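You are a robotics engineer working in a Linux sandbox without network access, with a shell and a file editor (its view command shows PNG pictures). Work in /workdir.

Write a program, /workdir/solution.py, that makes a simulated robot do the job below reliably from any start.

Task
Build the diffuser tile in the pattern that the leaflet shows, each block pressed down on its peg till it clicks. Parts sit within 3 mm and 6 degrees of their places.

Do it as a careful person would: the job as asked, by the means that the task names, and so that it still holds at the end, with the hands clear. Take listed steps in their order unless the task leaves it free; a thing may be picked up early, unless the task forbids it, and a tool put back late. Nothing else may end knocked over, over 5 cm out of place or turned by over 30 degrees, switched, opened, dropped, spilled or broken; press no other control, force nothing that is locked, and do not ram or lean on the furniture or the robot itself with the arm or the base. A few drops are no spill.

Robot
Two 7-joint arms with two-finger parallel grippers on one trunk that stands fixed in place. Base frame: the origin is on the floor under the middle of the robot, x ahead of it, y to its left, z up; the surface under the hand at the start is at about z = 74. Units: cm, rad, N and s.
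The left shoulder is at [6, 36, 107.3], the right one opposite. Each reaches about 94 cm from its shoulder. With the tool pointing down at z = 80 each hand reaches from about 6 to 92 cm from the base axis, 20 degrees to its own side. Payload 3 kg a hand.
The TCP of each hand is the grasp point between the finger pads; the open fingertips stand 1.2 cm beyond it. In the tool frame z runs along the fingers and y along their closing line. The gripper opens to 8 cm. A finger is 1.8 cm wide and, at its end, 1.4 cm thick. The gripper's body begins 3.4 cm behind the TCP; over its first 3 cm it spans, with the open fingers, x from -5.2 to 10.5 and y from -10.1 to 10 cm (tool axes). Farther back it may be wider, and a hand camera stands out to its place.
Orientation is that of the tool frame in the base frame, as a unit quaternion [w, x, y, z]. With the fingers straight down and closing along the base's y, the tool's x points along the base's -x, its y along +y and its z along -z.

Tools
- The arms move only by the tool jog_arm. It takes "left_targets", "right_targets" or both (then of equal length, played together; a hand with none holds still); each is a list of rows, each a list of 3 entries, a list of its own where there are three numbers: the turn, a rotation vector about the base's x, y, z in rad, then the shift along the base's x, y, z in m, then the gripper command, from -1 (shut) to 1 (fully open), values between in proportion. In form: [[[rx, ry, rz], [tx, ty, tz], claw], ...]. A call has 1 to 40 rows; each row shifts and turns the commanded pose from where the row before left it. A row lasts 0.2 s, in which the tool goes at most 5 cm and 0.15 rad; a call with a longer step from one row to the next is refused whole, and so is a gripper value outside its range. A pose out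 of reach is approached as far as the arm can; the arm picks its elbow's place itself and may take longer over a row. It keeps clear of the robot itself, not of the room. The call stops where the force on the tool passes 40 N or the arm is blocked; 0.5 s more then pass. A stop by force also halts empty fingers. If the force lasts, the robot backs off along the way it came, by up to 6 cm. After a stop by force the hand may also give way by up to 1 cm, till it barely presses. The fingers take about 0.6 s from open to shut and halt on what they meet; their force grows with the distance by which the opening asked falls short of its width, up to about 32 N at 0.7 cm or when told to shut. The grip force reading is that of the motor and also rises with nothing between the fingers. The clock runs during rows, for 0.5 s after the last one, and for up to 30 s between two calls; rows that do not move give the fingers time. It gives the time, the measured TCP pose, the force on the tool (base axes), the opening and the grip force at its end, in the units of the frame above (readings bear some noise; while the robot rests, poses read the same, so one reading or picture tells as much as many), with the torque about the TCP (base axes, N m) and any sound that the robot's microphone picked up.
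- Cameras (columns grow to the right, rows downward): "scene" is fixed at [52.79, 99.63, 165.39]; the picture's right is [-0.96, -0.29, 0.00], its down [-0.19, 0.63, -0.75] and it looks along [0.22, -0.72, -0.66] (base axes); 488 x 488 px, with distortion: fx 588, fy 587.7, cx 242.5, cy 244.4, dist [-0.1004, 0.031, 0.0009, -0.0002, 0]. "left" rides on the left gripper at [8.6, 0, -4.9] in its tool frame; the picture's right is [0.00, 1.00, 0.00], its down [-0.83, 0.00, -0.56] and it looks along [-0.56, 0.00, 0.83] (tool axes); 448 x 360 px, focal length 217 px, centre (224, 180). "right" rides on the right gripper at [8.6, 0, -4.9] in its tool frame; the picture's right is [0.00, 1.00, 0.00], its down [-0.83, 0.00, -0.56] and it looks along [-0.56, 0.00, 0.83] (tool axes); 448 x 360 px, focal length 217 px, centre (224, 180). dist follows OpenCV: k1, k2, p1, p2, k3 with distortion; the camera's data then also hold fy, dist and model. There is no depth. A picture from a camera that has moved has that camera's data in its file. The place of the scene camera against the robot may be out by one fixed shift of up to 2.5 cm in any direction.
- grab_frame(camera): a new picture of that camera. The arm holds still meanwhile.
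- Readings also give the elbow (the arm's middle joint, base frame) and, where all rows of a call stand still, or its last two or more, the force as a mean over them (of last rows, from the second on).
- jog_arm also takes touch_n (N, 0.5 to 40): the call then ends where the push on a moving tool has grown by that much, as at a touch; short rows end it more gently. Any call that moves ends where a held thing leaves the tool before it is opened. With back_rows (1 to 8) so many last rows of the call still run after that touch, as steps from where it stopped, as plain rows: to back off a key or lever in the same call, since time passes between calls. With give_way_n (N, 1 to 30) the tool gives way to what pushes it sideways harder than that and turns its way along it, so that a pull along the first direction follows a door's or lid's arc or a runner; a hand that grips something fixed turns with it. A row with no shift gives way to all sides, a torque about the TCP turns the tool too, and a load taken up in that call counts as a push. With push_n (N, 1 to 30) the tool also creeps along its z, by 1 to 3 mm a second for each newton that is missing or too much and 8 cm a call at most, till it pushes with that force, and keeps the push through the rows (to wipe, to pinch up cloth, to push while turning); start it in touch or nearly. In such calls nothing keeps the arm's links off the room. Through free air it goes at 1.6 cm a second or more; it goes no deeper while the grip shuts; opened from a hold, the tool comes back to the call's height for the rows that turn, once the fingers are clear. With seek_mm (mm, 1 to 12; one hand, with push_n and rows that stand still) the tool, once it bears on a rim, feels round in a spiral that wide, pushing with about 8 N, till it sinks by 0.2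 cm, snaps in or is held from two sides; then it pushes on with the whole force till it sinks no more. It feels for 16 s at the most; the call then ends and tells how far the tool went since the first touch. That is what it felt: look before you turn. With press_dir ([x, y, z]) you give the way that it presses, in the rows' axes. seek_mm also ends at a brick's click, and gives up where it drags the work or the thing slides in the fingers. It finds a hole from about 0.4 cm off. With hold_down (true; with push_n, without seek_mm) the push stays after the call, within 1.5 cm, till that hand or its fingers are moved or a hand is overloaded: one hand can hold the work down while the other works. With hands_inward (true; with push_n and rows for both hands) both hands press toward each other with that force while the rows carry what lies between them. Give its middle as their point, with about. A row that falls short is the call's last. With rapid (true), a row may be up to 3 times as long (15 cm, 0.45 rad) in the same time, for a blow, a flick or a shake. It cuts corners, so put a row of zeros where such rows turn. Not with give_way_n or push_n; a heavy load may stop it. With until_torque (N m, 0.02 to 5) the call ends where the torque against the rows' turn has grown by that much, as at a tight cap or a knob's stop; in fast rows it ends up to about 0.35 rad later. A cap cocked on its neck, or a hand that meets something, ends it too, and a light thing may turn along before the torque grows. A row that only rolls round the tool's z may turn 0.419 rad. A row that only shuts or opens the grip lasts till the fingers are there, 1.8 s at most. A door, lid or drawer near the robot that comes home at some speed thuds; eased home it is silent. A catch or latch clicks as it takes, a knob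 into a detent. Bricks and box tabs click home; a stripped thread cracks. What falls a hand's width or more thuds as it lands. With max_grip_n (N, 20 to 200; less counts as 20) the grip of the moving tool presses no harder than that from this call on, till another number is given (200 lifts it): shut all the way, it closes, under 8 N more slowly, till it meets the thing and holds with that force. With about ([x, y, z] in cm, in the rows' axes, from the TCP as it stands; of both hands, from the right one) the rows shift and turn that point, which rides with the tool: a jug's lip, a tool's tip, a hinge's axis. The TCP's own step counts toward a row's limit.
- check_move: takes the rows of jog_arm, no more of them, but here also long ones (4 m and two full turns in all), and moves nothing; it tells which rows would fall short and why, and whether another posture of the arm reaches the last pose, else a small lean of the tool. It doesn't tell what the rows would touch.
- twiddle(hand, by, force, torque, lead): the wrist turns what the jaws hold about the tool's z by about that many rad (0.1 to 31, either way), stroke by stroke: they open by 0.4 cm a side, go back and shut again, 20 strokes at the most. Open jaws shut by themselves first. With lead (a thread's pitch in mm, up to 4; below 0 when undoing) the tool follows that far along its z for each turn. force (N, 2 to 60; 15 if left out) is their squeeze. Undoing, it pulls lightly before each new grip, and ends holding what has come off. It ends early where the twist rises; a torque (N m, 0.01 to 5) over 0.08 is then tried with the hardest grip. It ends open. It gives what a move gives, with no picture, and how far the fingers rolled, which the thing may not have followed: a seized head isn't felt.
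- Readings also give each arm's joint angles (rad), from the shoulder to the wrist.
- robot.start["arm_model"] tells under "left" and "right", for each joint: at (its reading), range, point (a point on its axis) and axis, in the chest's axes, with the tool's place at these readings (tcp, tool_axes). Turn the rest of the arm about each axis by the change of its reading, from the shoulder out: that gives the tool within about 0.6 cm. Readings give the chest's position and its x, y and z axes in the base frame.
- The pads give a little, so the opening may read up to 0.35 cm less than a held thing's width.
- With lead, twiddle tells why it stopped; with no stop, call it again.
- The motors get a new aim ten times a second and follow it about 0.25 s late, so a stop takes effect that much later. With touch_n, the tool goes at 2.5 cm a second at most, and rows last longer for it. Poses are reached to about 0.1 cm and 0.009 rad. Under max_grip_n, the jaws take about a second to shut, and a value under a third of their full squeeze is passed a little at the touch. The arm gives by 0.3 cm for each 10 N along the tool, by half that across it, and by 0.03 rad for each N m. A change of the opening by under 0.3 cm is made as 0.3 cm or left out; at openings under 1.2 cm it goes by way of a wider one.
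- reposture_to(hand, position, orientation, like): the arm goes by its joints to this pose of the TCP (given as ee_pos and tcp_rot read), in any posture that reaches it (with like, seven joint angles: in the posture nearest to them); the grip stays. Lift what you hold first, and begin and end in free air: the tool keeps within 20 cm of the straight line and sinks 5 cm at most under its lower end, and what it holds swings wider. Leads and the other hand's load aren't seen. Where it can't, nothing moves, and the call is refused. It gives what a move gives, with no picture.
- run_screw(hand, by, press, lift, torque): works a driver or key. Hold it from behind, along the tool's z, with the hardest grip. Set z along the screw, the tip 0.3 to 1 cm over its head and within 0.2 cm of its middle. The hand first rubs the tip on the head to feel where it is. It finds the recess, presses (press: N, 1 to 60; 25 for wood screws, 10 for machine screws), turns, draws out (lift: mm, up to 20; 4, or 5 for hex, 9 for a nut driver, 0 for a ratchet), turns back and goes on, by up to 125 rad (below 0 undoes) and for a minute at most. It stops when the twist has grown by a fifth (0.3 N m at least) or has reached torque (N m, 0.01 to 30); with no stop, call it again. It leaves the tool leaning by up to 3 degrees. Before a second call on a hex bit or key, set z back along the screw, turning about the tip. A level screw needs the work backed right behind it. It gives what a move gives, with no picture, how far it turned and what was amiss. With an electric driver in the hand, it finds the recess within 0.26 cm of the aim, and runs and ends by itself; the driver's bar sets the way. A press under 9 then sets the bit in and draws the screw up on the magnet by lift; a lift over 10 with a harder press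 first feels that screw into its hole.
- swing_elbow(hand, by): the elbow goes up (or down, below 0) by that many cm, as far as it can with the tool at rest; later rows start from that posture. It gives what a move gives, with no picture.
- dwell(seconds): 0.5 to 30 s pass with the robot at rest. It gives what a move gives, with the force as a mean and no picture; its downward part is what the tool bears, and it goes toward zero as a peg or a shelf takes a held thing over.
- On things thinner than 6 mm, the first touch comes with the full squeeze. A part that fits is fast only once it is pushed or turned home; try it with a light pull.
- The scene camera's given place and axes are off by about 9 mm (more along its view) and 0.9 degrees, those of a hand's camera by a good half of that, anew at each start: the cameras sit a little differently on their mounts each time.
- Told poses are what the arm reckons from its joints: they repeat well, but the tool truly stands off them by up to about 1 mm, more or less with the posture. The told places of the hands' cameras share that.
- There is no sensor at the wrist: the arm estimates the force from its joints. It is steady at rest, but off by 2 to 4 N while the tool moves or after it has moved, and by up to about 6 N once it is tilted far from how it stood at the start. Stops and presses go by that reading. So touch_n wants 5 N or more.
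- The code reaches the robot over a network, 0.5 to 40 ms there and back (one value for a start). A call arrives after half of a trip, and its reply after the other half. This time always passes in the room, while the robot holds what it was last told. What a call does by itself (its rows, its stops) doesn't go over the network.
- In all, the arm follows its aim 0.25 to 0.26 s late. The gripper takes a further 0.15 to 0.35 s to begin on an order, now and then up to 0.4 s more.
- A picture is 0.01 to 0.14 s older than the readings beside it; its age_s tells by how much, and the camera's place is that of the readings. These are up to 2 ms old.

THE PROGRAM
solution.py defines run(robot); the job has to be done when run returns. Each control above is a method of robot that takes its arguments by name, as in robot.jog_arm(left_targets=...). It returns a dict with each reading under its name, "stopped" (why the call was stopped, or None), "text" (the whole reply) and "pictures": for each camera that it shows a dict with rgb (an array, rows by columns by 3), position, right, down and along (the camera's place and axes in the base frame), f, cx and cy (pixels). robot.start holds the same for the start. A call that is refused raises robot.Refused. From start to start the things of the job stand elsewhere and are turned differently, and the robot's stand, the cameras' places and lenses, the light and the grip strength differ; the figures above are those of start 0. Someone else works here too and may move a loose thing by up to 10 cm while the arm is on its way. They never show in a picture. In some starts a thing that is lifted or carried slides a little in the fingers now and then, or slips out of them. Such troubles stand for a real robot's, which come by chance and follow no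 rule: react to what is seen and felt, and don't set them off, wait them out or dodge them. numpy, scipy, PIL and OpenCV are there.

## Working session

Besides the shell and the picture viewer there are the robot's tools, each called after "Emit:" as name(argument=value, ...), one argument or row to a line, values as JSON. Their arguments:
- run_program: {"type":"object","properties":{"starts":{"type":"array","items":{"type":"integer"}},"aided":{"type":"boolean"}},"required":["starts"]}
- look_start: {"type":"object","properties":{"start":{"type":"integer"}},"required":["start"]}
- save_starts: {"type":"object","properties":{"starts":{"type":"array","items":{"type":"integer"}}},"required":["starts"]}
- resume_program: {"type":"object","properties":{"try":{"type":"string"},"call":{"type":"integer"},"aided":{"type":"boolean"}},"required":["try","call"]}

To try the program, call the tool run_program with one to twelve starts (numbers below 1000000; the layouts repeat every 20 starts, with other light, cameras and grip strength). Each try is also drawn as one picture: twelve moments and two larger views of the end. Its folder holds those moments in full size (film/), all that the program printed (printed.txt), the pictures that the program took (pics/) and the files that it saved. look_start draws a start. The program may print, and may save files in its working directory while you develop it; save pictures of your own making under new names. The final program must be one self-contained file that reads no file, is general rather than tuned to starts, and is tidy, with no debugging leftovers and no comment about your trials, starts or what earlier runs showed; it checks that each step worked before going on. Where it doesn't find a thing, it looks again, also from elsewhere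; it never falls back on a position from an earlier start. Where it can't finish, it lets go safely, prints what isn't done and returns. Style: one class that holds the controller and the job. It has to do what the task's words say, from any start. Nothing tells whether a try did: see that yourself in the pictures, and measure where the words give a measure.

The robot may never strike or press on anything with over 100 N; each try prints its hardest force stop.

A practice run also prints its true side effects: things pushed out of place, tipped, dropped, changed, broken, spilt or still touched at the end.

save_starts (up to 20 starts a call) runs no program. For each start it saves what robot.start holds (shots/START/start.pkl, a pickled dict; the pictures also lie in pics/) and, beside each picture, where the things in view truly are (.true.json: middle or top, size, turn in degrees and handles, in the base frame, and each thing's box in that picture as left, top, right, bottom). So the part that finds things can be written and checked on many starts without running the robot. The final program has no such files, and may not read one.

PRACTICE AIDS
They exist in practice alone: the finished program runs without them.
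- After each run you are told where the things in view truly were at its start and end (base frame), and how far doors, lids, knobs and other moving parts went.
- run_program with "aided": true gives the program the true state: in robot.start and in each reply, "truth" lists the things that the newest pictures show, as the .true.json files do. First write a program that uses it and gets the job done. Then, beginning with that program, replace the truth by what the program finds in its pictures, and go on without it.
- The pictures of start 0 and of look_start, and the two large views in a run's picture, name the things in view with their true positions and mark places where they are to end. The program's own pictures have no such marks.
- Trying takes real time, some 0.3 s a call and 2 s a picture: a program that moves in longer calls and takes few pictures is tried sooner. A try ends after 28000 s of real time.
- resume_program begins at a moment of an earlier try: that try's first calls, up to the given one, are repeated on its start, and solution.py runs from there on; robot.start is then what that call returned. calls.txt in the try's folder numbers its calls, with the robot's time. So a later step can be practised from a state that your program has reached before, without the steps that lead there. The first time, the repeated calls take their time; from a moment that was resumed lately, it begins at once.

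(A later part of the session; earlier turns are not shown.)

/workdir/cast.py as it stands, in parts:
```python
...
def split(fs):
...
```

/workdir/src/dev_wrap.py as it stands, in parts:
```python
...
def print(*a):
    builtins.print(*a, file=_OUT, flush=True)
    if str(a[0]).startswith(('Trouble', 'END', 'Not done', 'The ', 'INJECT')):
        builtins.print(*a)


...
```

View /workdir/v/h104b.png

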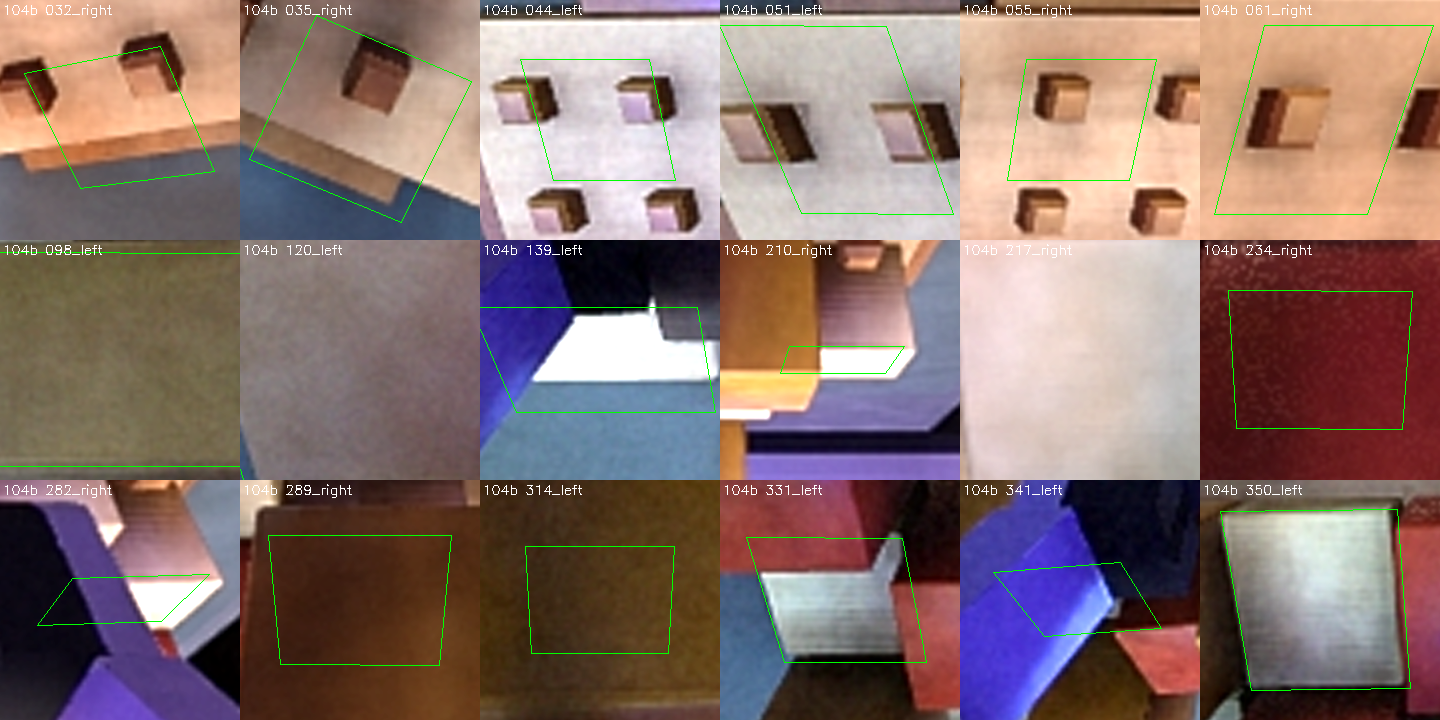

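View /workdir/runs/027_start105/film.png

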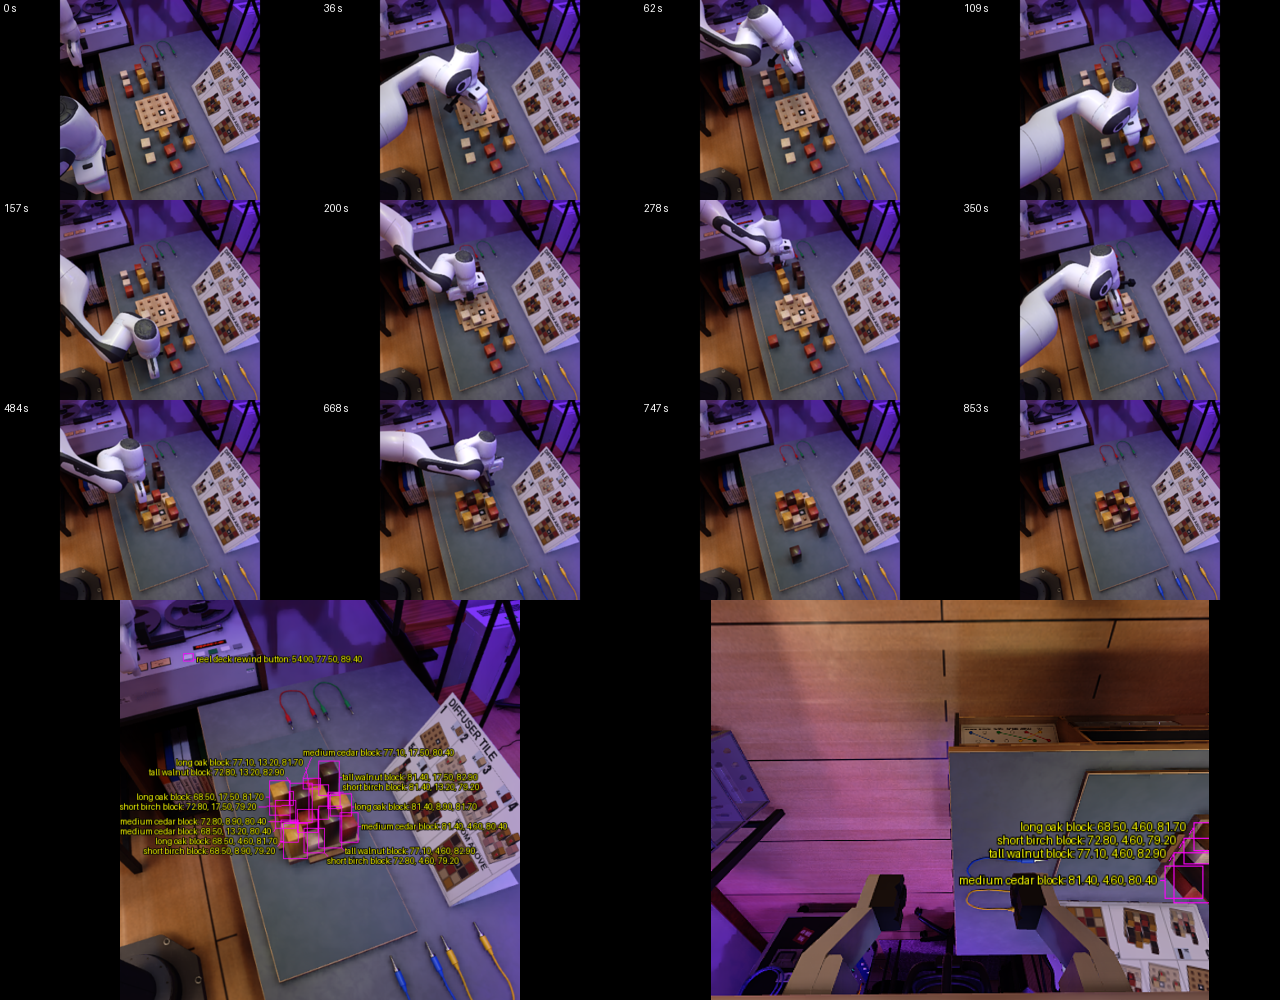

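```bash
cd /workdir && python - <<'EOF'
import cv2, numpy as np
ns='358_left 364_left 370_left 390_left 392_left 394_left 404_right 423_left 427_left 445_left 455_left 464_right'.split()
t=[]
for n in ns:
    im=cv2.imread(f'runs/027_start105/pics/{n}.png'); im=np.clip((im/255.)**0.7*255,0,255).astype(np.uint8)
    cv2.putText(im,n,(4,16),0,0.6,(255,255,255),1); t.append(im)
cv2.imwrite('v/s105.png',np.vstack([np.hstack(t[k:k+4]) for k in range(0,12,4)]))
EOF
sed -n 300,346p runs/027_start105/calls.txt | awk '{printf "%s %s %s | ", $1,$2,$4}'; head -5 runs/027_start105/calls.txt; cat runs/027_start105/pics/{358,364,370}_left.json
```

```text
300 535.8 jog_arm | 301 537.4 jog_arm | 302 538.9 jog_arm | 303 540.7 jog_arm | 304 541.9 jog_arm | 305 543.4 jog_arm | 306 544.3 jog_arm | 307 545.2 jog_arm | 308 546.8 jog_arm | 309 548.3 jog_arm | 310 549.5 jog_arm | 311 550.6 jog_arm | 312 553.0 jog_arm | 313 553.9 jog_arm | 314 553.9 grab_frame | 315 557.2 jog_arm | 316 558.8 jog_arm | 317 559.8 jog_arm | 318 559.9 check_move | 319 564.3 jog_arm | 320 564.3 grab_frame | 321 565.6 jog_arm | 322 569.4 jog_arm | 323 570.7 jog_arm | 324 573.9 jog_arm | 325 573.9 grab_frame | 326 575.0 jog_arm | 327 575.8 jog_arm | 328 580.5 jog_arm | 329 582.1 jog_arm | 330 583.6 jog_arm | 331 585.2 jog_arm | 332 586.4 jog_arm | 333 588.1 jog_arm | 334 588.9 jog_arm | 335 590.2 jog_arm | 336 591.8 jog_arm | 337 593.3 jog_arm | 338 598.1 jog_arm | 339 599.2 jog_arm | 340 600.5 jog_arm | 341 602.1 jog_arm | 342 605.4 jog_arm | 343 606.6 jog_arm | 344 606.6 grab_frame | 345 608.2 jog_arm | 346 608.2 grab_frame | 1 1.9 s jog_arm
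2 4.4 s jog_arm
3 7.4 s jog_arm
4 7.4 s grab_frame
5 9.2 s jog_arm
{"position": [73.58, 34.12, 94.43], "right": [0.0441, 0.999, 0.0025], "down": [0.7756, -0.0359, 0.6302], "along": [0.6297, -0.0259, -0.7764], "f": 217.0, "cx": 224.0, "cy": 180.0, "age_s": 0.09}{"position": [72.46, 17.45, 102.68], "right": [0.0171, 0.9999, 0.0015], "down": [0.775, -0.0142, 0.6318], "along": [0.6318, -0.0096, -0.7752], "f": 217.0, "cx": 224.0, "cy": 180.0, "age_s": 0.079}{"position": [81.32, 25.71, 105.41], "right": [1.0, -0.0052, -0.0039], "down": [-0.0022, -0.8359, 0.5488], "along": [-0.0061, -0.5488, -0.8359], "f": 217.0, "cx": 224.0, "cy": 180.0, "age_s": 0.069}
```

View /workdir/v/s105.png

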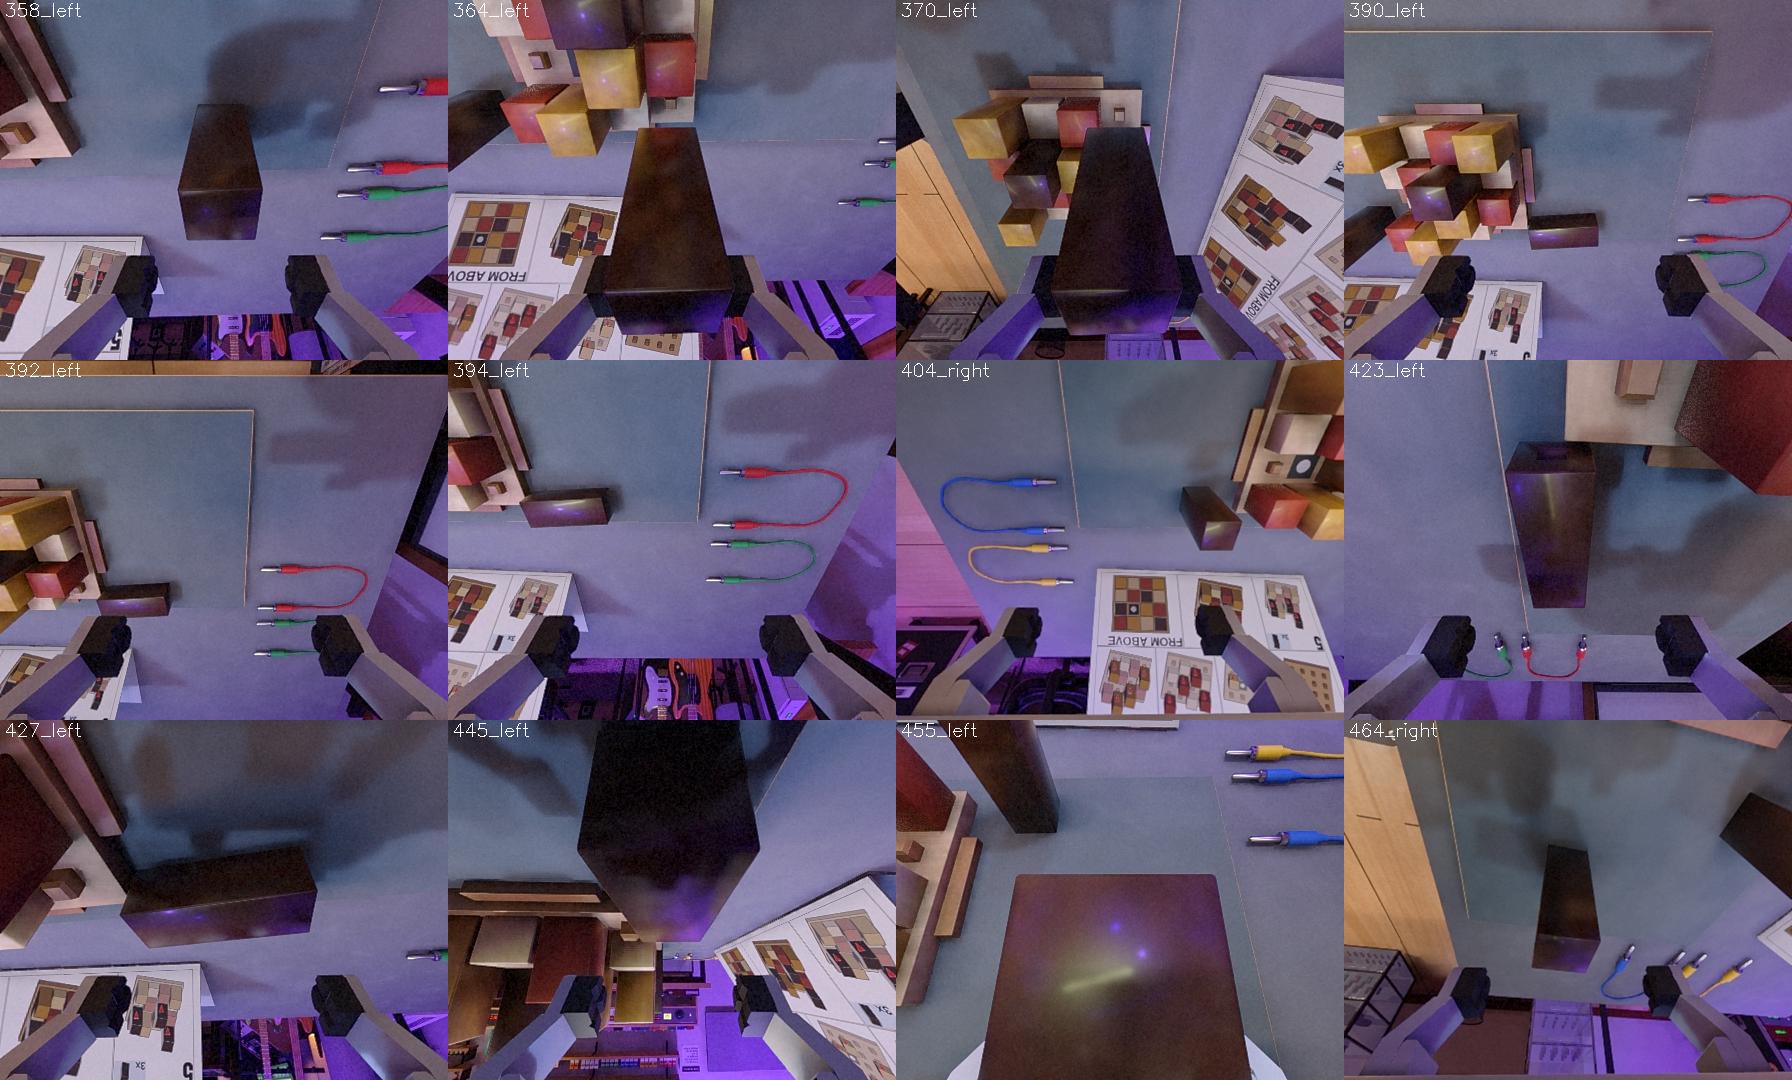

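```bash
cd /workdir && cp solution.py solution_v9_final.py && cat > probe.py <<'EOF'
def run(robot):
    print("\n".join(l for l in robot.start["text"].splitlines() if not l.startswith(("right", "chest"))))
    for cam in ("left", "scene"):
        r = robot.grab_frame(camera=cam)
        t = r.get("truth")
        for x in (t if isinstance(t, list) else [t]):
            if "walnut" in str(x):
                print(cam, x)
EOF
cp probe.py solution.py; cat mk.sh; ls src
```

```text
#!/bin/bash
cd /workdir; if [ "$1" = final ]; then cat src/[0-9]*.py > solution.py; else cat src/[0-9]*.py src/dev_wrap.py > solution.py; fi; python -c "import solution" && wc -l solution.py
00_head.py
10_motion.py
20_geometry.py
30_vision.py
40_plate.py
45_leaflet.py
50_blocks.py
60_plan.py
70_job.py
dev_collect.py
dev_degrade.py
dev_wrap.py
```

Emit:
resume_program(
  try="runs/027_start105",
  call=327,
  aided=true,
)

```text
start 105: the program ran to its end; ended at 576 s after 2 calls; force stops 0; side effects: df block2 is still touched; picture: runs/028_start105/film.png
truly, at the start (base frame, cm): tall walnut block middle [82.5, 26.5, 81.1], turned -97.0 degrees; tall walnut block middle [82.5, -4.5, 81.1], turned -90.0 degrees; tall walnut block middle [82.5, 33.8, 81.1], turned -92.0 degrees; long oak block middle [82.5, -11.8, 79.8], turned -95.0 degrees; long oak block middle [73.5, 26.5, 79.8], turned -86.0 degrees; long oak block middle [73.5, -4.5, 79.8], turned -89.0 degrees; long oak block middle [73.5, 33.8, 79.8], turned -85.0 degrees; medium cedar block middle [73.5, -11.8, 78.6], turned -87.0 degrees; medium cedar block middle [73.5, 41.0, 78.6], turned -97.0 degrees; medium cedar block middle [73.5, -19.0, 78.6], turned -89.0 degrees; medium cedar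 block middle [64.5, 26.5, 78.6], turned -93.0 degrees; short birch block middle [64.5, -4.5, 77.3], turned -98.0 degrees; short birch block middle [64.5, 33.8, 77.3], turned -95.0 degrees; short birch block middle [64.5, -11.8, 77.3], turned -94.0 degrees; short birch block middle [64.5, 41.0, 77.3], turned -91.0 degrees; diffuser board middle [72.0, 11.0, 75.3], turned -90.0 degrees
truly, at the end (base frame, cm): tall walnut block middle [72.8, 13.2, 82.9], turned 0.0 degrees; tall walnut block middle [82.5, -4.5, 81.1], turned -90.0 degrees; tall walnut block middle [81.4, 17.4, 94.6], turned -180.0 degrees; long oak block middle [68.5, 4.6, 81.7], turned -90.0 degrees; long oak block middle [77.1, 13.2, 81.7], turned 180.0 degrees; long oak block middle [81.4, 8.9, 81.7], turned -90.0 degrees; long oak block middle [68.5, 17.5, 81.7], turned -90.0 degrees; medium cedar block middle [72.8, 8.9, 80.4], turned 0.0 degrees; medium cedar block middle [77.1, 17.5, 80.4], turned 0.0 degrees; medium cedar block middle [68.5, 13.2, 80.4], turned -90.0 degrees; medium cedar block middle [81.4, 4.6, 80.4], turned 180.0 degrees; short birch block middle [68.5, 8.9, 79.2], turned -89.0 degrees; short birch block middle [81.4, 13.2, 79.2], turned -90.0 degrees; short birch block middle [72.8, 4.6, 79.2], turned 180.0 degrees; short birch block middle [72.8, 17.5, 79.2], turned -180.0 degrees; diffuser back plate middle [75.0, 11.0, 77.2], turned -90.0 degrees
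truly, parts that move: reel deck rewind button slides from 0 (shut) to 2 (open) mm: -0 at the start, -0 to -0 on the way, -0 at the end
time_s: 575.8
left_ee_pos: [81.45, 16.82, 99.27]
left_tcp_rot: [-0.006, 0.708, 0.707, 0.005]
left_force: [0.7, -0.3, -1.1]
left_wrist_torque: [0.07, 0.13, 0.26]
left_width: 4.0
left_finger_force: 42.8
left_joint angles: [0.326, 0.904, -0.143, 0.894, 0.101, 1.356, -1.358]
left_elbow: [34.69, 27.5, 120.4]
left joints allow a turn about the tool's z of: [2.443, -3.665]
left {'name': 'tall walnut block', 'centre': [72.8, 13.2, 82.9], 'size': [4.0, 4.0, 11.0], 'yaw': 0.0, 'tilt': 0, 'foot_top_z': [77.4, 88.4]}
left {'name': 'tall walnut block', 'centre': [82.5, -4.5, 81.1], 'size': [4.0, 4.0, 11.0], 'yaw': -90.0, 'tilt': 0, 'foot_top_z': [75.6, 86.6]}
left {'name': 'tall walnut block', 'centre': [81.4, 17.4, 94.6], 'size': [4.0, 4.0, 11.0], 'yaw': -180.0, 'tilt': 6, 'foot_top_z': [88.9, 100.3]}
scene {'name': 'tall walnut block', 'centre': [72.8, 13.2, 82.9], 'size': [4.0, 4.0, 11.0], 'yaw': 0.0, 'tilt': 0, 'foot_top_z': [77.4, 88.4]}
scene {'name': 'tall walnut block', 'centre': [82.5, -4.5, 81.1], 'size': [4.0, 4.0, 11.0], 'yaw': -90.0, 'tilt': 0, 'foot_top_z': [75.6, 86.6]}
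scene {'name': 'tall walnut block', 'centre': [81.4, 17.4, 94.6], 'size': [4.0, 4.0, 11.0], 'yaw': -180.0, 'tilt': 6, 'foot_top_z': [88.9, 100.3]}
```

Emit:
resume_program(
  try="runs/027_start105",
  call=328,
  aided=true,
)

```text
start 105: the program ran to its end; ended at 581 s after 2 calls; force stops 0; side effects: df block2 is still touched; picture: runs/029_start105/film.png
truly, at the start (base frame, cm): tall walnut block middle [82.5, 26.5, 81.1], turned -97.0 degrees; tall walnut block middle [82.5, -4.5, 81.1], turned -90.0 degrees; tall walnut block middle [82.5, 33.8, 81.1], turned -92.0 degrees; long oak block middle [82.5, -11.8, 79.8], turned -95.0 degrees; long oak block middle [73.5, 26.5, 79.8], turned -86.0 degrees; long oak block middle [73.5, -4.5, 79.8], turned -89.0 degrees; long oak block middle [73.5, 33.8, 79.8], turned -85.0 degrees; medium cedar block middle [73.5, -11.8, 78.6], turned -87.0 degrees; medium cedar block middle [73.5, 41.0, 78.6], turned -97.0 degrees; medium cedar block middle [73.5, -19.0, 78.6], turned -89.0 degrees; medium cedar block middle [64.5, 26.5, 78.6], turned -93.0 degrees; short birch block middle [64.5, -4.5, 77.3], turned -98.0 degrees; short birch block middle [64.5, 33.8, 77.3], turned -95.0 degrees; short birch block middle [64.5, -11.8, 77.3], turned -94.0 degrees; short birch block middle [64.5, 41.0, 77.3], turned -91.0 degrees; diffuser board middle [72.0, 11.0, 75.3], turned -90.0 degrees
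truly, at the end (base frame, cm): tall walnut block middle [72.8, 13.2, 82.9], turned 0.0 degrees; tall walnut block middle [82.5, -4.5, 81.1], turned -90.0 degrees; tall walnut block middle [81.3, 17.5, 84.5], turned 180.0 degrees; long oak block middle [68.5, 4.6, 81.7], turned -90.0 degrees; long oak block middle [77.1, 13.2, 81.7], turned 180.0 degrees; long oak block middle [81.4, 8.9, 81.7], turned -90.0 degrees; long oak block middle [68.5, 17.5, 81.7], turned -90.0 degrees; medium cedar block middle [72.8, 8.9, 80.4], turned 0.0 degrees; medium cedar block middle [77.1, 17.5, 80.4], turned 0.0 degrees; medium cedar block middle [68.5, 13.2, 80.4], turned -90.0 degrees; medium cedar block middle [81.4, 4.6, 80.4], turned 180.0 degrees; short birch block middle [68.5, 8.9, 79.2], turned -89.0 degrees; short birch block middle [81.4, 13.2, 79.2], turned -90.0 degrees; short birch block middle [72.8, 4.6, 79.2], turned 180.0 degrees; short birch block middle [72.8, 17.5, 79.2], turned -180.0 degrees; diffuser back plate middle [75.0, 11.0, 77.2], turned -90.0 degrees
time_s: 580.5
left_ee_pos: [81.39, 16.87, 89.24]
left_tcp_rot: [-0.006, 0.708, 0.707, 0.005]
left_force: [1.1, 0.7, -0.1]
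left_wrist_torque: [-0.17, -0.03, 0.28]
left_width: 4.0
left_finger_force: 42.8
left_joint angles: [0.351, 0.977, -0.171, 1.026, 0.14, 1.154, -1.377]
left_elbow: [35.39, 26.8, 118.2]
left joints allow a turn about the tool's z of: [2.443, -3.665]
left {'name': 'tall walnut block', 'centre': [72.8, 13.2, 82.9], 'size': [4.0, 4.0, 11.0], 'yaw': 0.0, 'tilt': 0, 'foot_top_z': [77.4, 88.4]}
left {'name': 'tall walnut block', 'centre': [82.5, -4.5, 81.1], 'size': [4.0, 4.0, 11.0], 'yaw': -90.0, 'tilt': 0, 'foot_top_z': [75.6, 86.6]}
left {'name': 'tall walnut block', 'centre': [81.3, 17.5, 84.5], 'size': [4.0, 4.0, 11.0], 'yaw': 180.0, 'tilt': 6, 'foot_top_z': [78.8, 90.3]}
scene {'name': 'tall walnut block', 'centre': [72.8, 13.2, 82.9], 'size': [4.0, 4.0, 11.0], 'yaw': 0.0, 'tilt': 0, 'foot_top_z': [77.4, 88.4]}
scene {'name': 'tall walnut block', 'centre': [82.5, -4.5, 81.1], 'size': [4.0, 4.0, 11.0], 'yaw': -90.0, 'tilt': 0, 'foot_top_z': [75.6, 86.6]}
scene {'name': 'tall walnut block', 'centre': [81.3, 17.5, 84.5], 'size': [4.0, 4.0, 11.0], 'yaw': 180.0, 'tilt': 6, 'foot_top_z': [78.8, 90.3]}
```

Emit:
resume_program(
  try="runs/027_start105",
  call=330,
  aided=true,
)

```text
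start 105: the program ran to its end; ended at 584 s after 2 calls; force stops 0; side effects: df block2 is still touched; picture: runs/030_start105/film.png
truly, at the start (base frame, cm): tall walnut block middle [82.5, 26.5, 81.1], turned -97.0 degrees; tall walnut block middle [82.5, -4.5, 81.1], turned -90.0 degrees; tall walnut block middle [82.5, 33.8, 81.1], turned -92.0 degrees; long oak block middle [82.5, -11.8, 79.8], turned -95.0 degrees; long oak block middle [73.5, 26.5, 79.8], turned -86.0 degrees; long oak block middle [73.5, -4.5, 79.8], turned -89.0 degrees; long oak block middle [73.5, 33.8, 79.8], turned -85.0 degrees; medium cedar block middle [73.5, -11.8, 78.6], turned -87.0 degrees; medium cedar block middle [73.5, 41.0, 78.6], turned -97.0 degrees; medium cedar block middle [73.5, -19.0, 78.6], turned -89.0 degrees; medium cedar block middle [64.5, 26.5, 78.6], turned -93.0 degrees; short birch block middle [64.5, -4.5, 77.3], turned -98.0 degrees; short birch block middle [64.5, 33.8, 77.3], turned -95.0 degrees; short birch block middle [64.5, -11.8, 77.3], turned -94.0 degrees; short birch block middle [64.5, 41.0, 77.3], turned -91.0 degrees; diffuser board middle [72.0, 11.0, 75.3], turned -90.0 degrees
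truly, at the end (base frame, cm): tall walnut block middle [72.8, 13.2, 82.9], turned 0.0 degrees; tall walnut block middle [82.5, -4.5, 81.1], turned -90.0 degrees; tall walnut block middle [81.3, 17.5, 84.4], turned 180.0 degrees; long oak block middle [68.5, 4.6, 81.6], turned -91.0 degrees; long oak block middle [77.1, 13.2, 81.6], turned 180.0 degrees; long oak block middle [81.4, 8.9, 81.6], turned -90.0 degrees; long oak block middle [68.5, 17.5, 81.6], turned -90.0 degrees; medium cedar block middle [72.8, 8.9, 80.4], turned 0.0 degrees; medium cedar block middle [77.1, 17.5, 80.4], turned 0.0 degrees; medium cedar block middle [68.5, 13.2, 80.4], turned -90.0 degrees; medium cedar block middle [81.4, 4.6, 80.4], turned 180.0 degrees; short birch block middle [68.5, 8.9, 79.1], turned -89.0 degrees; short birch block middle [81.4, 13.2, 79.1], turned -90.0 degrees; short birch block middle [72.8, 4.6, 79.1], turned 180.0 degrees; short birch block middle [72.8, 17.5, 79.1], turned -180.0 degrees; diffuser back plate middle [75.0, 11.0, 77.2], turned -90.0 degrees
time_s: 583.6
left_ee_pos: [81.31, 16.86, 89.04]
left_tcp_rot: [-0.004, 0.708, 0.706, 0.008]
left_force: [-1.7, 1.4, 19.2]
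left_mean force: [-1.45, 1.34, 16.99]
left_wrist_torque: [0.06, 0.13, 0.23]
left_width: 4.0
left_finger_force: 42.9
left_joint angles: [0.353, 0.97, -0.169, 1.047, 0.136, 1.133, -1.375]
left_elbow: [35.29, 26.68, 118.42]
left joints allow a turn about the tool's z of: [2.443, -3.665]
left {'name': 'tall walnut block', 'centre': [72.8, 13.2, 82.9], 'size': [4.0, 4.0, 11.0], 'yaw': 0.0, 'tilt': 0, 'foot_top_z': [77.4, 88.4]}
left {'name': 'tall walnut block', 'centre': [82.5, -4.5, 81.1], 'size': [4.0, 4.0, 11.0], 'yaw': -90.0, 'tilt': 0, 'foot_top_z': [75.6, 86.6]}
left {'name': 'tall walnut block', 'centre': [81.3, 17.5, 84.4], 'size': [4.0, 4.0, 11.0], 'yaw': 180.0, 'tilt': 6, 'foot_top_z': [78.7, 90.0]}
scene {'name': 'tall walnut block', 'centre': [72.8, 13.2, 82.9], 'size': [4.0, 4.0, 11.0], 'yaw': 0.0, 'tilt': 0, 'foot_top_z': [77.4, 88.4]}
scene {'name': 'tall walnut block', 'centre': [82.5, -4.5, 81.1], 'size': [4.0, 4.0, 11.0], 'yaw': -90.0, 'tilt': 0, 'foot_top_z': [75.6, 86.6]}
scene {'name': 'tall walnut block', 'centre': [81.3, 17.5, 84.4], 'size': [4.0, 4.0, 11.0], 'yaw': 180.0, 'tilt': 6, 'foot_top_z': [78.7, 90.0]}
```

```bash
cd /workdir && cp solution_v9_final.py solution.py && md5sum solution.py && grep -n "def " solution.py | awk -F'def ' '{printf "%s%s; ", $1, $2}' | sed 's/  */ /g; s/(self, /(/g' ; echo; sed -n '/def check_held/,/def check_others/p' solution.py | head -90; cat src/dev_wrap.py
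```

```text
d46fd9cdf52ab6d61c5a3b6cca82ca91  solution.py
79: __init__(robot):; 105: pose(hand):; 110: turn(vector):; 114: near(pose, other, distance, angle):; 117: attitude(yaw, lean=0.0, roll=0.0):; 120: shoulder(hand):; 123: nearest_first(place):; 126: heading(hand, pose):; 133: yaw_to(hand, pose):; 137: wrist(hand, pose):; 145: inward(hand, position):; 150: slack(hand, pose):; 154: between(hand, start, end, step, fine=1):; 173: within_reach(hand, pose, slack):; 180: raised(pose, rise):; 184: backed(pose, distance):; 189: targets(hand, rows):; 193: jog(hand, rows, **options):; 204: rest(hand, rows=1, **options):; 207: set_fingers(hand, opening):; 212: path(hand, waypoints, step):; 219: rows(poses):; 222: reaches(hand, waypoints):; 231: follow(hand, waypoints, step=4.0, **options):; 239: slide(hand, shift, step=2.0, **options):; 244: lower(hand, position):; 248: straight_way(hand, goal):; 261: low_way(hand, goal):; 270: cost(rows, heights):; 297: stride(hand):; 300: travel(hand, goal):; 306: parking(hand):; 309: parked(hand):; 312: twisted(hand, limit):; 315: park(*hands):; 325: other(hand):; 328: go(hand, goal):; 333: above(hand, pose, least, gap=1.3):; 339: settle(hand, goal, point):; 357: box(centre, half, rotation=np.eye(3), **more):; 360: hand_boxes(pose, opening):; 372: stacked(boxes):; 375: gaps(some, others):; 390: carried(held, pose):; 394: load_boxes(held, pose):; 401: clearances(hand, poses, opening, obstacles, held=None):; 413: bottom(box):; 417: upright(block):; 421: floor(self):; 425: on_plate(offset, half):; 428: seat(cell):; 434: open_cells(*kinds):; 437: solids(*but):; 443: obstacles(*but):; 455: first_hit(eye, rays, boxes, margin=0.0):; 465: surface(boxes, spots, margin, side):; 471: least_heights(hand, rotations, spots):; 484: board_spots(spacing):;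 491: outline(edges, spacing):; 502: box_edges(half, centre=(0, 0, 0)):; 510: cell_offset(cell):; 513: plate_edges(mark, pegs):; 517: edge(middle, half, normal_a, normal_b):; 532: look(hand):; 535: lens_in_tool(hand):; 540: viewpoint(hand, target, rotation, least):; 547: look_from(hand, pose):; 556: circle(hand, target, attitudes, distance):; 564: view_of(hand, picture):; 572: camera(view, mount=None):; 577: project(view, points, camera=None):; 582: rays(view, pixels):; 586: on_level(view, pixels, height):; 591: inside(view, pixels, border=3):; 594: fingers(view):; 599: edge_maps(view, blur):; 618: depth_map(view, boxes):; 624: edge_scores(scene, outline, centres, rotations, blur):; 649: match_edges(view, camera, pose, outline, hiding, reach):; 679: fit_edges(views, outline, place, spread, hiding, reaches, start=None):; 693: misses(trial):; 712: quadrilateral(contour):; 721: marks(view):; 736: spot_plate(view):; 760: calibrate(hand, views, height_known=False):; 765: place(numbers, view):; 781: misses(numbers):; 799: balance(hand, views):; 808: find_plate(self):; 820: measure_plate(hand):; 831: refine_plate(view):; 839: place(numbers, _):; 851: read_plan(view):; 865: read_cells(view, corners):; 870: colours(points):; 893: read_leaflet(self):; 910: align_plan(plan):; 918: leaflet_box(plans):; 935: block(kind, centre, rotation, moves=0, doubtful=False, **more):; 940: block_outline(kind, spacing):; 944: likeness(view, kind):; 955: scene(views, solids):; 959: colour_scores(scene, kind, points):; 972: block_scores(scene, kind, centres, rotations, blur):; 982: refine_block(scene, block, spread):; 984: place(numbers, view):; 994: search_standing(scene, kind):; 1012: search_fallen(scene, kind, places):; 1040: search_lost(scene, kind):; 1054: distinct(centres, rotations, scores, count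):; 1064: loose_blocks(kind):; 1067: missing(self):; 1071: has_room(block):; 1074: admit(found, least):; 1080: agreement(scene, block):; 1082: place(numbers, view):; 1090: best_fit(scene, guesses, spread):; 1094: hole_sign(scene, block):; 1115: examine(scene, block):; 1130: end_views(hand, block):; 1138: inspect(block):; 1154: survey_views(hand):; 1163: survey(self):; 1184: find_board(scene):; 1199: share_in_view(scene, block):; 1203: check_block(view, block):; 1217: check_others(view):; 1226: misled(block):; 1230: check_held(view):; 1235: fit(centre, turned, freedom):; 1236: place(numbers, _):; 1261: hold(kind, angle, point, cost=0.0):; 1267: width(held):; 1270: top_holds(kind):; 1275: all_holds(kind):; 1287: fewest_tumbles(held):; 1297: pose_for(held, target, quarter):; 1302: pose_cost(hand, pose, rise, margin):; 1317: way_clearances(hand, poses, opening, obstacles):; 1322: pose_costs(hand, poses, opening, obstacles, rise, margin=0):; 1330: grips(block, holds, opening, obstacles):; 1341: move(block, hand, held, quarter, cell=None, opening=PICKING):; 1345: plan_direct(kind, *without):; 1350: moves(*gone):; 1365: total_cost(pair):; 1371: free_spots(*gone):; 1381: on_board(block):; 1386: reachable(hand, poses, costs, via):; 1396: placement(hand, held, *gone, margin=0, via=()):; 1422: placement_after(hand, grip, held, *gone, margin=0):; 1427: plan_lift(block, *without):; 1441: gripped(block, pose, width):; 1450: pinch(hand, block, axes, room, opening):; 1473: plan_rescue(block):; 1489: astray(block):; 1493: plan(kind):; 1497: attempt(*without):; 1522: forget(block):; 1525: touch(block, angle):; 1529: feel_height(hand):; 1556: take(move):; 1579: let_go(hand):; 1584: set_down(hand):; 1607: mount_block(hand, cell):; 1633: push_on(hand, goal):; 1635: height():; 1646: downward(hand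):; 1651: press(hand, forces):; 1659: tamp(hand, cell):; 1678: finish(hand, cell, home):; 1684: peg_under(block):; 1692: press_home(block, cell):; 1705: calibrate_cameras(self):; 1712: know_blocks(self):; 1719: calibrate_height(hand):; 1723: seat_one(kind):; 1740: recover(self):; 1756: persist(step, *arguments, tries=10):; 1770: clear_hands(self):; 1780: run(self):; 1801:run(robot):; 
    def check_held(self, view):
        """Sets the held block's pose as the picture shows it, as it may have slid; tells whether it was seen."""
        held, (position, rotation) = self.held[view.hand], view.tool
        outline = self.block_outline(held.kind, 0.2)

        def fit(centre, turned, freedom):
            def place(numbers, _):
                pose = position + rotation @ (centre + numbers[:3]), rotation @ self.turn(numbers[3:]) @ turned
                return self.camera(view), pose

            spread = np.array([0.3, 0.05, 0.3, 1e-4, freedom, 1e-4])
            numbers, support, _ = self.fit_edges([view], outline, place, spread, [], (6, 4, 2.5, 2))
            return self.block(held.kind, centre + numbers[:3], self.turn(numbers[3:]) @ turned,
                              moves=held.moves, support=support)

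        dx, pitch, dz = np.mgrid[-1.2:1.25:0.1, -30:31:2, -1:1.9:0.1].reshape(3, -1)
        turns = self.turn(np.outer(pitch * DEG, [0, 1, 0]))
        centres, rotations = turns @ held.centre + np.column_stack([dx, 0 * dx, dz]), turns @ held.rotation
        scores = self.edge_scores(self.scene([view], []), self.block_outline(held.kind, 0.8),
                                  position + centres @ rotation.T, rotation @ rotations, 1)[0]
        starts = [(held.centre, held.rotation)] + [(centres[k], rotations[k]) for k in np.argsort(-scores)[:40:8]]
        turned = max((fit(*start, 0.1) for start in starts), key=lambda block: block.support)
        straight = fit(turned.centre, held.rotation, 1e-4)
        pitch = Rotation.from_matrix(turned.rotation @ held.rotation.T).magnitude()
        best = straight if straight.support > turned.support - (0.15 if pitch < 2.5 * DEG else 0.03) else turned
        held.doubtful = best.support <= 0.45
        self.held[view.hand] = held if held.doubtful else best
        return not held.doubtful

    # ------------------------------------------------------------------ planning

    def hold(self, kind, angle, point, cost=0.0):
        """A block in the tool's frame: the tool stands at that angle to its axis, with the TCP at that point in it."""
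        rotation = self.attitude(0, angle * DEG).T
        return self.block(kind, -rotation @ point, rotation, cost=cost, angle=angle)

    @staticmethod
    def width(held):
        return 2 * abs(held.rotation[1]) @ held.half

    def top_holds(self, kind):
        """The ways of holding a block by its top, as it must be held to go on a peg."""
        return [self.hold(kind, angle, UP * (LENGTH[kind] / 2 - depth), (angle / 20) ** 2 + 0.8 - depth)
                for angle in range(-25, 26, 5) for depth in (0.8, 0.55, 0.3)]

    def all_holds(self, kind):
        """The ways of holding a block from any side."""
        if kind not in self.holds:
            ends = LENGTH[kind] / 2 - 0.9
            self.holds[kind] = self.top_holds(kind) + [
                self.hold(kind, side * angle, np.array([-side * out, 0, along]), 2 + out + abs(along) / 4)
                for side, angle, out in itertools.product((-1, 1), range(35, 181, 5), (0.5, 1.2))
                for along in np.linspace(-ends, ends, 3 if ends < 3 else 5)]
            for held in self.holds[kind]:
                held.tumbles = self.fewest_tumbles(held)
        return self.holds[kind]

    def fewest_tumbles(self, held):
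        """How many quarter turns from upright a block is at best, when it is put down out of this hold."""
        for tumbles, quarter in itertools.product(range(2), (0, 2)):
            target = self.block(held.kind, np.zeros(3), self.turn([0, -tumbles * np.pi / 2, 0]))
            pose = self.pose_for(held, target, quarter)
            lowest = min(map(self.bottom, self.hand_boxes(pose, RELEASING)))
            if -pose[1][2, 2] > np.cos(MOST_LEAN) and lowest > self.bottom(target) + LEAST_GAP:
                return tumbles
        return 2

    def pose_for(self, held, target, quarter):
        """The tool's pose at which a block so held lies as the target does, turned about its axis by quarters."""
        rotation = target.rotation @ self.turn(quarter * np.pi / 2 * UP) @ held.rotation.T
        return target.centre - rotation @ held.centre, rotation

    def pose_cost(self, hand, pose, rise, margin):
        """How awkward a pose is for the arm, with the way that far up from it; infinite if it cannot be reached."""
        axis = pose[1][:, 2]
        if -axis[2] < np.cos(MOST_LEAN + 0.1 * margin) or abs(pose[1][2, 1]) > np.sin(MOST_ROLL):
            return np.inf
        slack = min(self.slack(hand, pose), self.slack(hand, self.backed(pose, rise)))
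        room = self.heading(hand, pose)[1]
        apart = np.linalg.norm((pose[0] - HAND_LENGTH * axis - self.parking(self.other(hand))[0])[:2])
        if slack < LEAST_SLACK - 0.5 * margin or room < (5 - 2 * margin) * DEG or apart < 26 - margin:
            return np.inf
        failures = sum(other == hand and self.near((np.append(place[:2], pose[0][2]), rotation), pose, 4, 0.39)
                       for other, (place, rotation) in self.failures)
        bent_back = max(slack / 40 - axis @ self.inward(hand, pose[0]) - 0.85, 0)
        return 1.5 / min(slack, 4) + 0.2 / min(room, 1.5) + 8 * bent_back + failures ** 2

    def way_clearances(self, hand, poses, opening, obstacles):
        """The empty hand's clearance at each pose and on its way there."""
        stages = [[self.backed(pose, back) for pose in poses] for back in (0, 2.5)]


# ---------------------------------------------------------------- development only
import pickle, time, traceback
import builtins, sys, zlib
_OUT = open('trace.txt', 'w')


def print(*a):
    builtins.print(*a, file=_OUT, flush=True)
    if str(a[0]).startswith(('Trouble', 'END', 'Not done', 'The ', 'INJECT')):
        builtins.print(*a)


np.set_printoptions(precision=2, suppress=True, linewidth=170)


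def _short(x):
    if isinstance(x, Record):
        d = vars(x)
        if 'centre' in d:
            r = d['rotation']
            return f"<{d.get('kind', 'plate')} {d['centre']} yaw{(np.degrees(np.arctan2(r[1, 0], r[0, 0])) + 45) % 90 - 45:.1f} z{r[:, 2]}" + ''.join(f" {k}={d[k]:.2f}" for k in ('support', 'score') if k in d) + '>'
        if 'rgb' in d:
            return f"<view {d.get('n')}>"
        return '<' + ' '.join(f"{k}={_short(v)}" for k, v in d.items()) + '>'
    if isinstance(x, tuple) and len(x) == 2 and isinstance(x[1], np.ndarray) and x[1].shape == (3, 3):
        return f"({x[0]} yaw{np.degrees(np.arctan2(-x[1][0, 1], x[1][1, 1])):.0f} ax{x[1][:, 2]})"
    if isinstance(x, tuple) and len(x) == 2 and isinstance(x[0], int):
        return str(x)
    if isinstance(x, (list, tuple)):
        return '[' + ', '.join(_short(y) for y in x) + ']' if len(x) < 5 else f'[{len(x)} items]'
    if isinstance(x, float):
        return f'{x:.2f}'
    return str(x)


_RATE, _SHARE, _LATE = 0.12, 1.0, 0.3


class _Robot:
    def __init__(s, robot):
        s.known = []
        s.rng = np.random.default_rng(zlib.crc32(np.ascontiguousarray(robot.start['pictures']['left']['rgb']).tobytes()))
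        s.armed = False
        s.rate = _RATE * (s.rng.random() < _SHARE)
        s.r, s.start, s.Refused, s.n, s.truth, s.pics = robot, robot.start, robot.Refused, 0, None, 0

    def __getattr__(s, name):
        def call(**kw):
            s.n += 1
            h = 'left' if 'left_targets' in kw else 'right'
            rows = kw.get(h + '_targets', [])
            if s.armed and name == 'jog_arm' and len(rows) > 2 and len(kw) == 1 and rows[0][2] == -1:
                s.armed = False
                k = int(s.rng.integers(max(len(rows) - 9, 1), len(rows) + 1)) if s.rng.random() < _LATE else int(s.rng.integers(1, len(rows) + 1))
                r = s.r.jog_arm(**{h + '_targets': rows[:k]})
                print('INJECT drop at', np.array(r[h + '_ee_pos']), 'row', k, 'of', len(rows))
                s.r.jog_arm(**{h + '_targets': [[[0, 0, 0], [0, 0, 0], 0.2]] * 3})
                kw = {h + '_targets': [[[0, 0, 0], [0, 0, 0.02], 0.2]] + [[[0, 0, 0], [0, 0, 0], -1]] * 5}
                s.n += 2
            r = getattr(s.r, name)(**kw)
            if r.get('truth'):
                s.truth = r['truth']
                for x in s.truth:
                    key = (x['name'], tuple(x['centre']), x.get('tilt'))
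                    if ('block' in x['name'] or 'plate' in x['name']) and not any(k[0] == key[0] and k[2] == key[2] and np.abs(np.subtract(k[1], key[1])).max() < 0.25 for k in s.known):
                        s.known.append(key)
                        if s.n > 30:
                            print('        truth:', x['name'], x['centre'], 'yaw', x.get('yaw'), 'tilt', x.get('tilt'))
            if name == 'check_move':
                if 'fall short' in r['text']:
                    print(f"      #{s.n} check short:", r['text'][:160].replace('\n', ' | '))
            elif name != 'grab_frame':
                h = 'left' if 'left_targets' in kw or kw.get('hand') == 'left' else 'right'
                rows = kw.get(h + '_targets', [])
                extra = [l for l in r['text'].splitlines() if not l.startswith(('left_', 'right_', 'chest', 'time_s', 'stops so far', 'left joints allow', 'right joints allow'))]
                print(f"      #{s.n} t{r['time_s']:.0f} {h[0]} {len(rows)}r", {k: v for k, v in kw.items() if 'targets' not in k} or '', np.array(r[h + '_ee_pos']), 'F', np.array(r[h + '_force']), 'w', r[h + '_width'], r[h + '_finger_force'], ('STOP ' + str(r['stopped'])[:90]) if r['stopped'] else '', [e[:110] for e in extra if e.strip() and str(r['stopped'])[:30] not in e] or '')
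            return r
        return call


def _trace(name):
    inner = getattr(TileBuilder, name)

    def outer(self, *a, **k):
        if name in _ENTER:
            print(f'>> {name}', *map(_short, a))
        t0 = time.process_time()
        r = inner(self, *a, **k)
        if name == 'take':
            self.robot.armed = self.robot.rng.random() < self.robot.rate
        if name not in _ENTER or r is not None:
            print(f'   {name}', *([] if name in _ENTER else map(_short, a[:2])), '->', _short(r), f'({time.process_time() - t0:.1f}s)')
        if name in ('calibrate', 'refine_plate', 'find_plate'):
            print('     plate', _short(self.plate), self.mount[a[0]] if name == 'calibrate' else '')
        if name in ('inspect', 'survey'):
            for b in self.loose[-1 if name == 'inspect' else 0:]:
                print('     ', _short(b))
        return r
    setattr(TileBuilder, name, outer)


_ENTER = ('take', 'mount_block', 'set_down', 'feel_height', 'find_plate', 'read_leaflet', 'survey_views', 'recover', 'survey', 'tamp', 'inspect', 'press_home', 'push_on')
for _n in _ENTER + ('calibrate', 'refine_plate', 'check_block', 'check_held', 'settle', 'press', 'examine', 'plan_rescue', 'low_way'):
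    if hasattr(TileBuilder, _n):
        _trace(_n)
_look = TileBuilder.look
_LOG = []


def _looked(self, hand):
    v = _look(self, hand)
    v.n = len(_LOG)
    state = pickle.dumps({k: x for k, x in vars(self).items() if k not in ('robot', 'reading', 'views', 'circles', 'holds')}) if self.pattern else None
    d = {k: x for k, x in vars(v).items() if k not in ('smooth', 'maps')}
    d['rgb'] = v.rgb.clip(0, 255).astype(np.uint8)
    _LOG.append(dict(view=d, state=state, truth=self.robot.truth, call=self.robot.n, reading={k: x for k, x in self.reading.items() if k not in ('pictures', 'arm_model', 'truth')}))
    print(f'      #{self.robot.n} look {hand} view {v.n}')
    return v


TileBuilder.look = _looked
_init = TileBuilder.Trouble.__init__


def _trouble(self, *a):
    print('!! TROUBLE', *a)
    _init(self, *a)


TileBuilder.Trouble.__init__ = _trouble


def run(robot):
    t = TileBuilder(_Robot(robot))
    t0 = time.time()
    try:
        t.run()
    except Exception:
        print('END EXCEPTION', traceback.format_exc())
    pickle.dump(_LOG, open('log.pkl', 'wb'))
    print('END seated', len(t.seated), 'calls', t.robot.n, 'views', len(_LOG), 'real', round(time.time() - t0), 'cpu', round(time.process_time()))
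```

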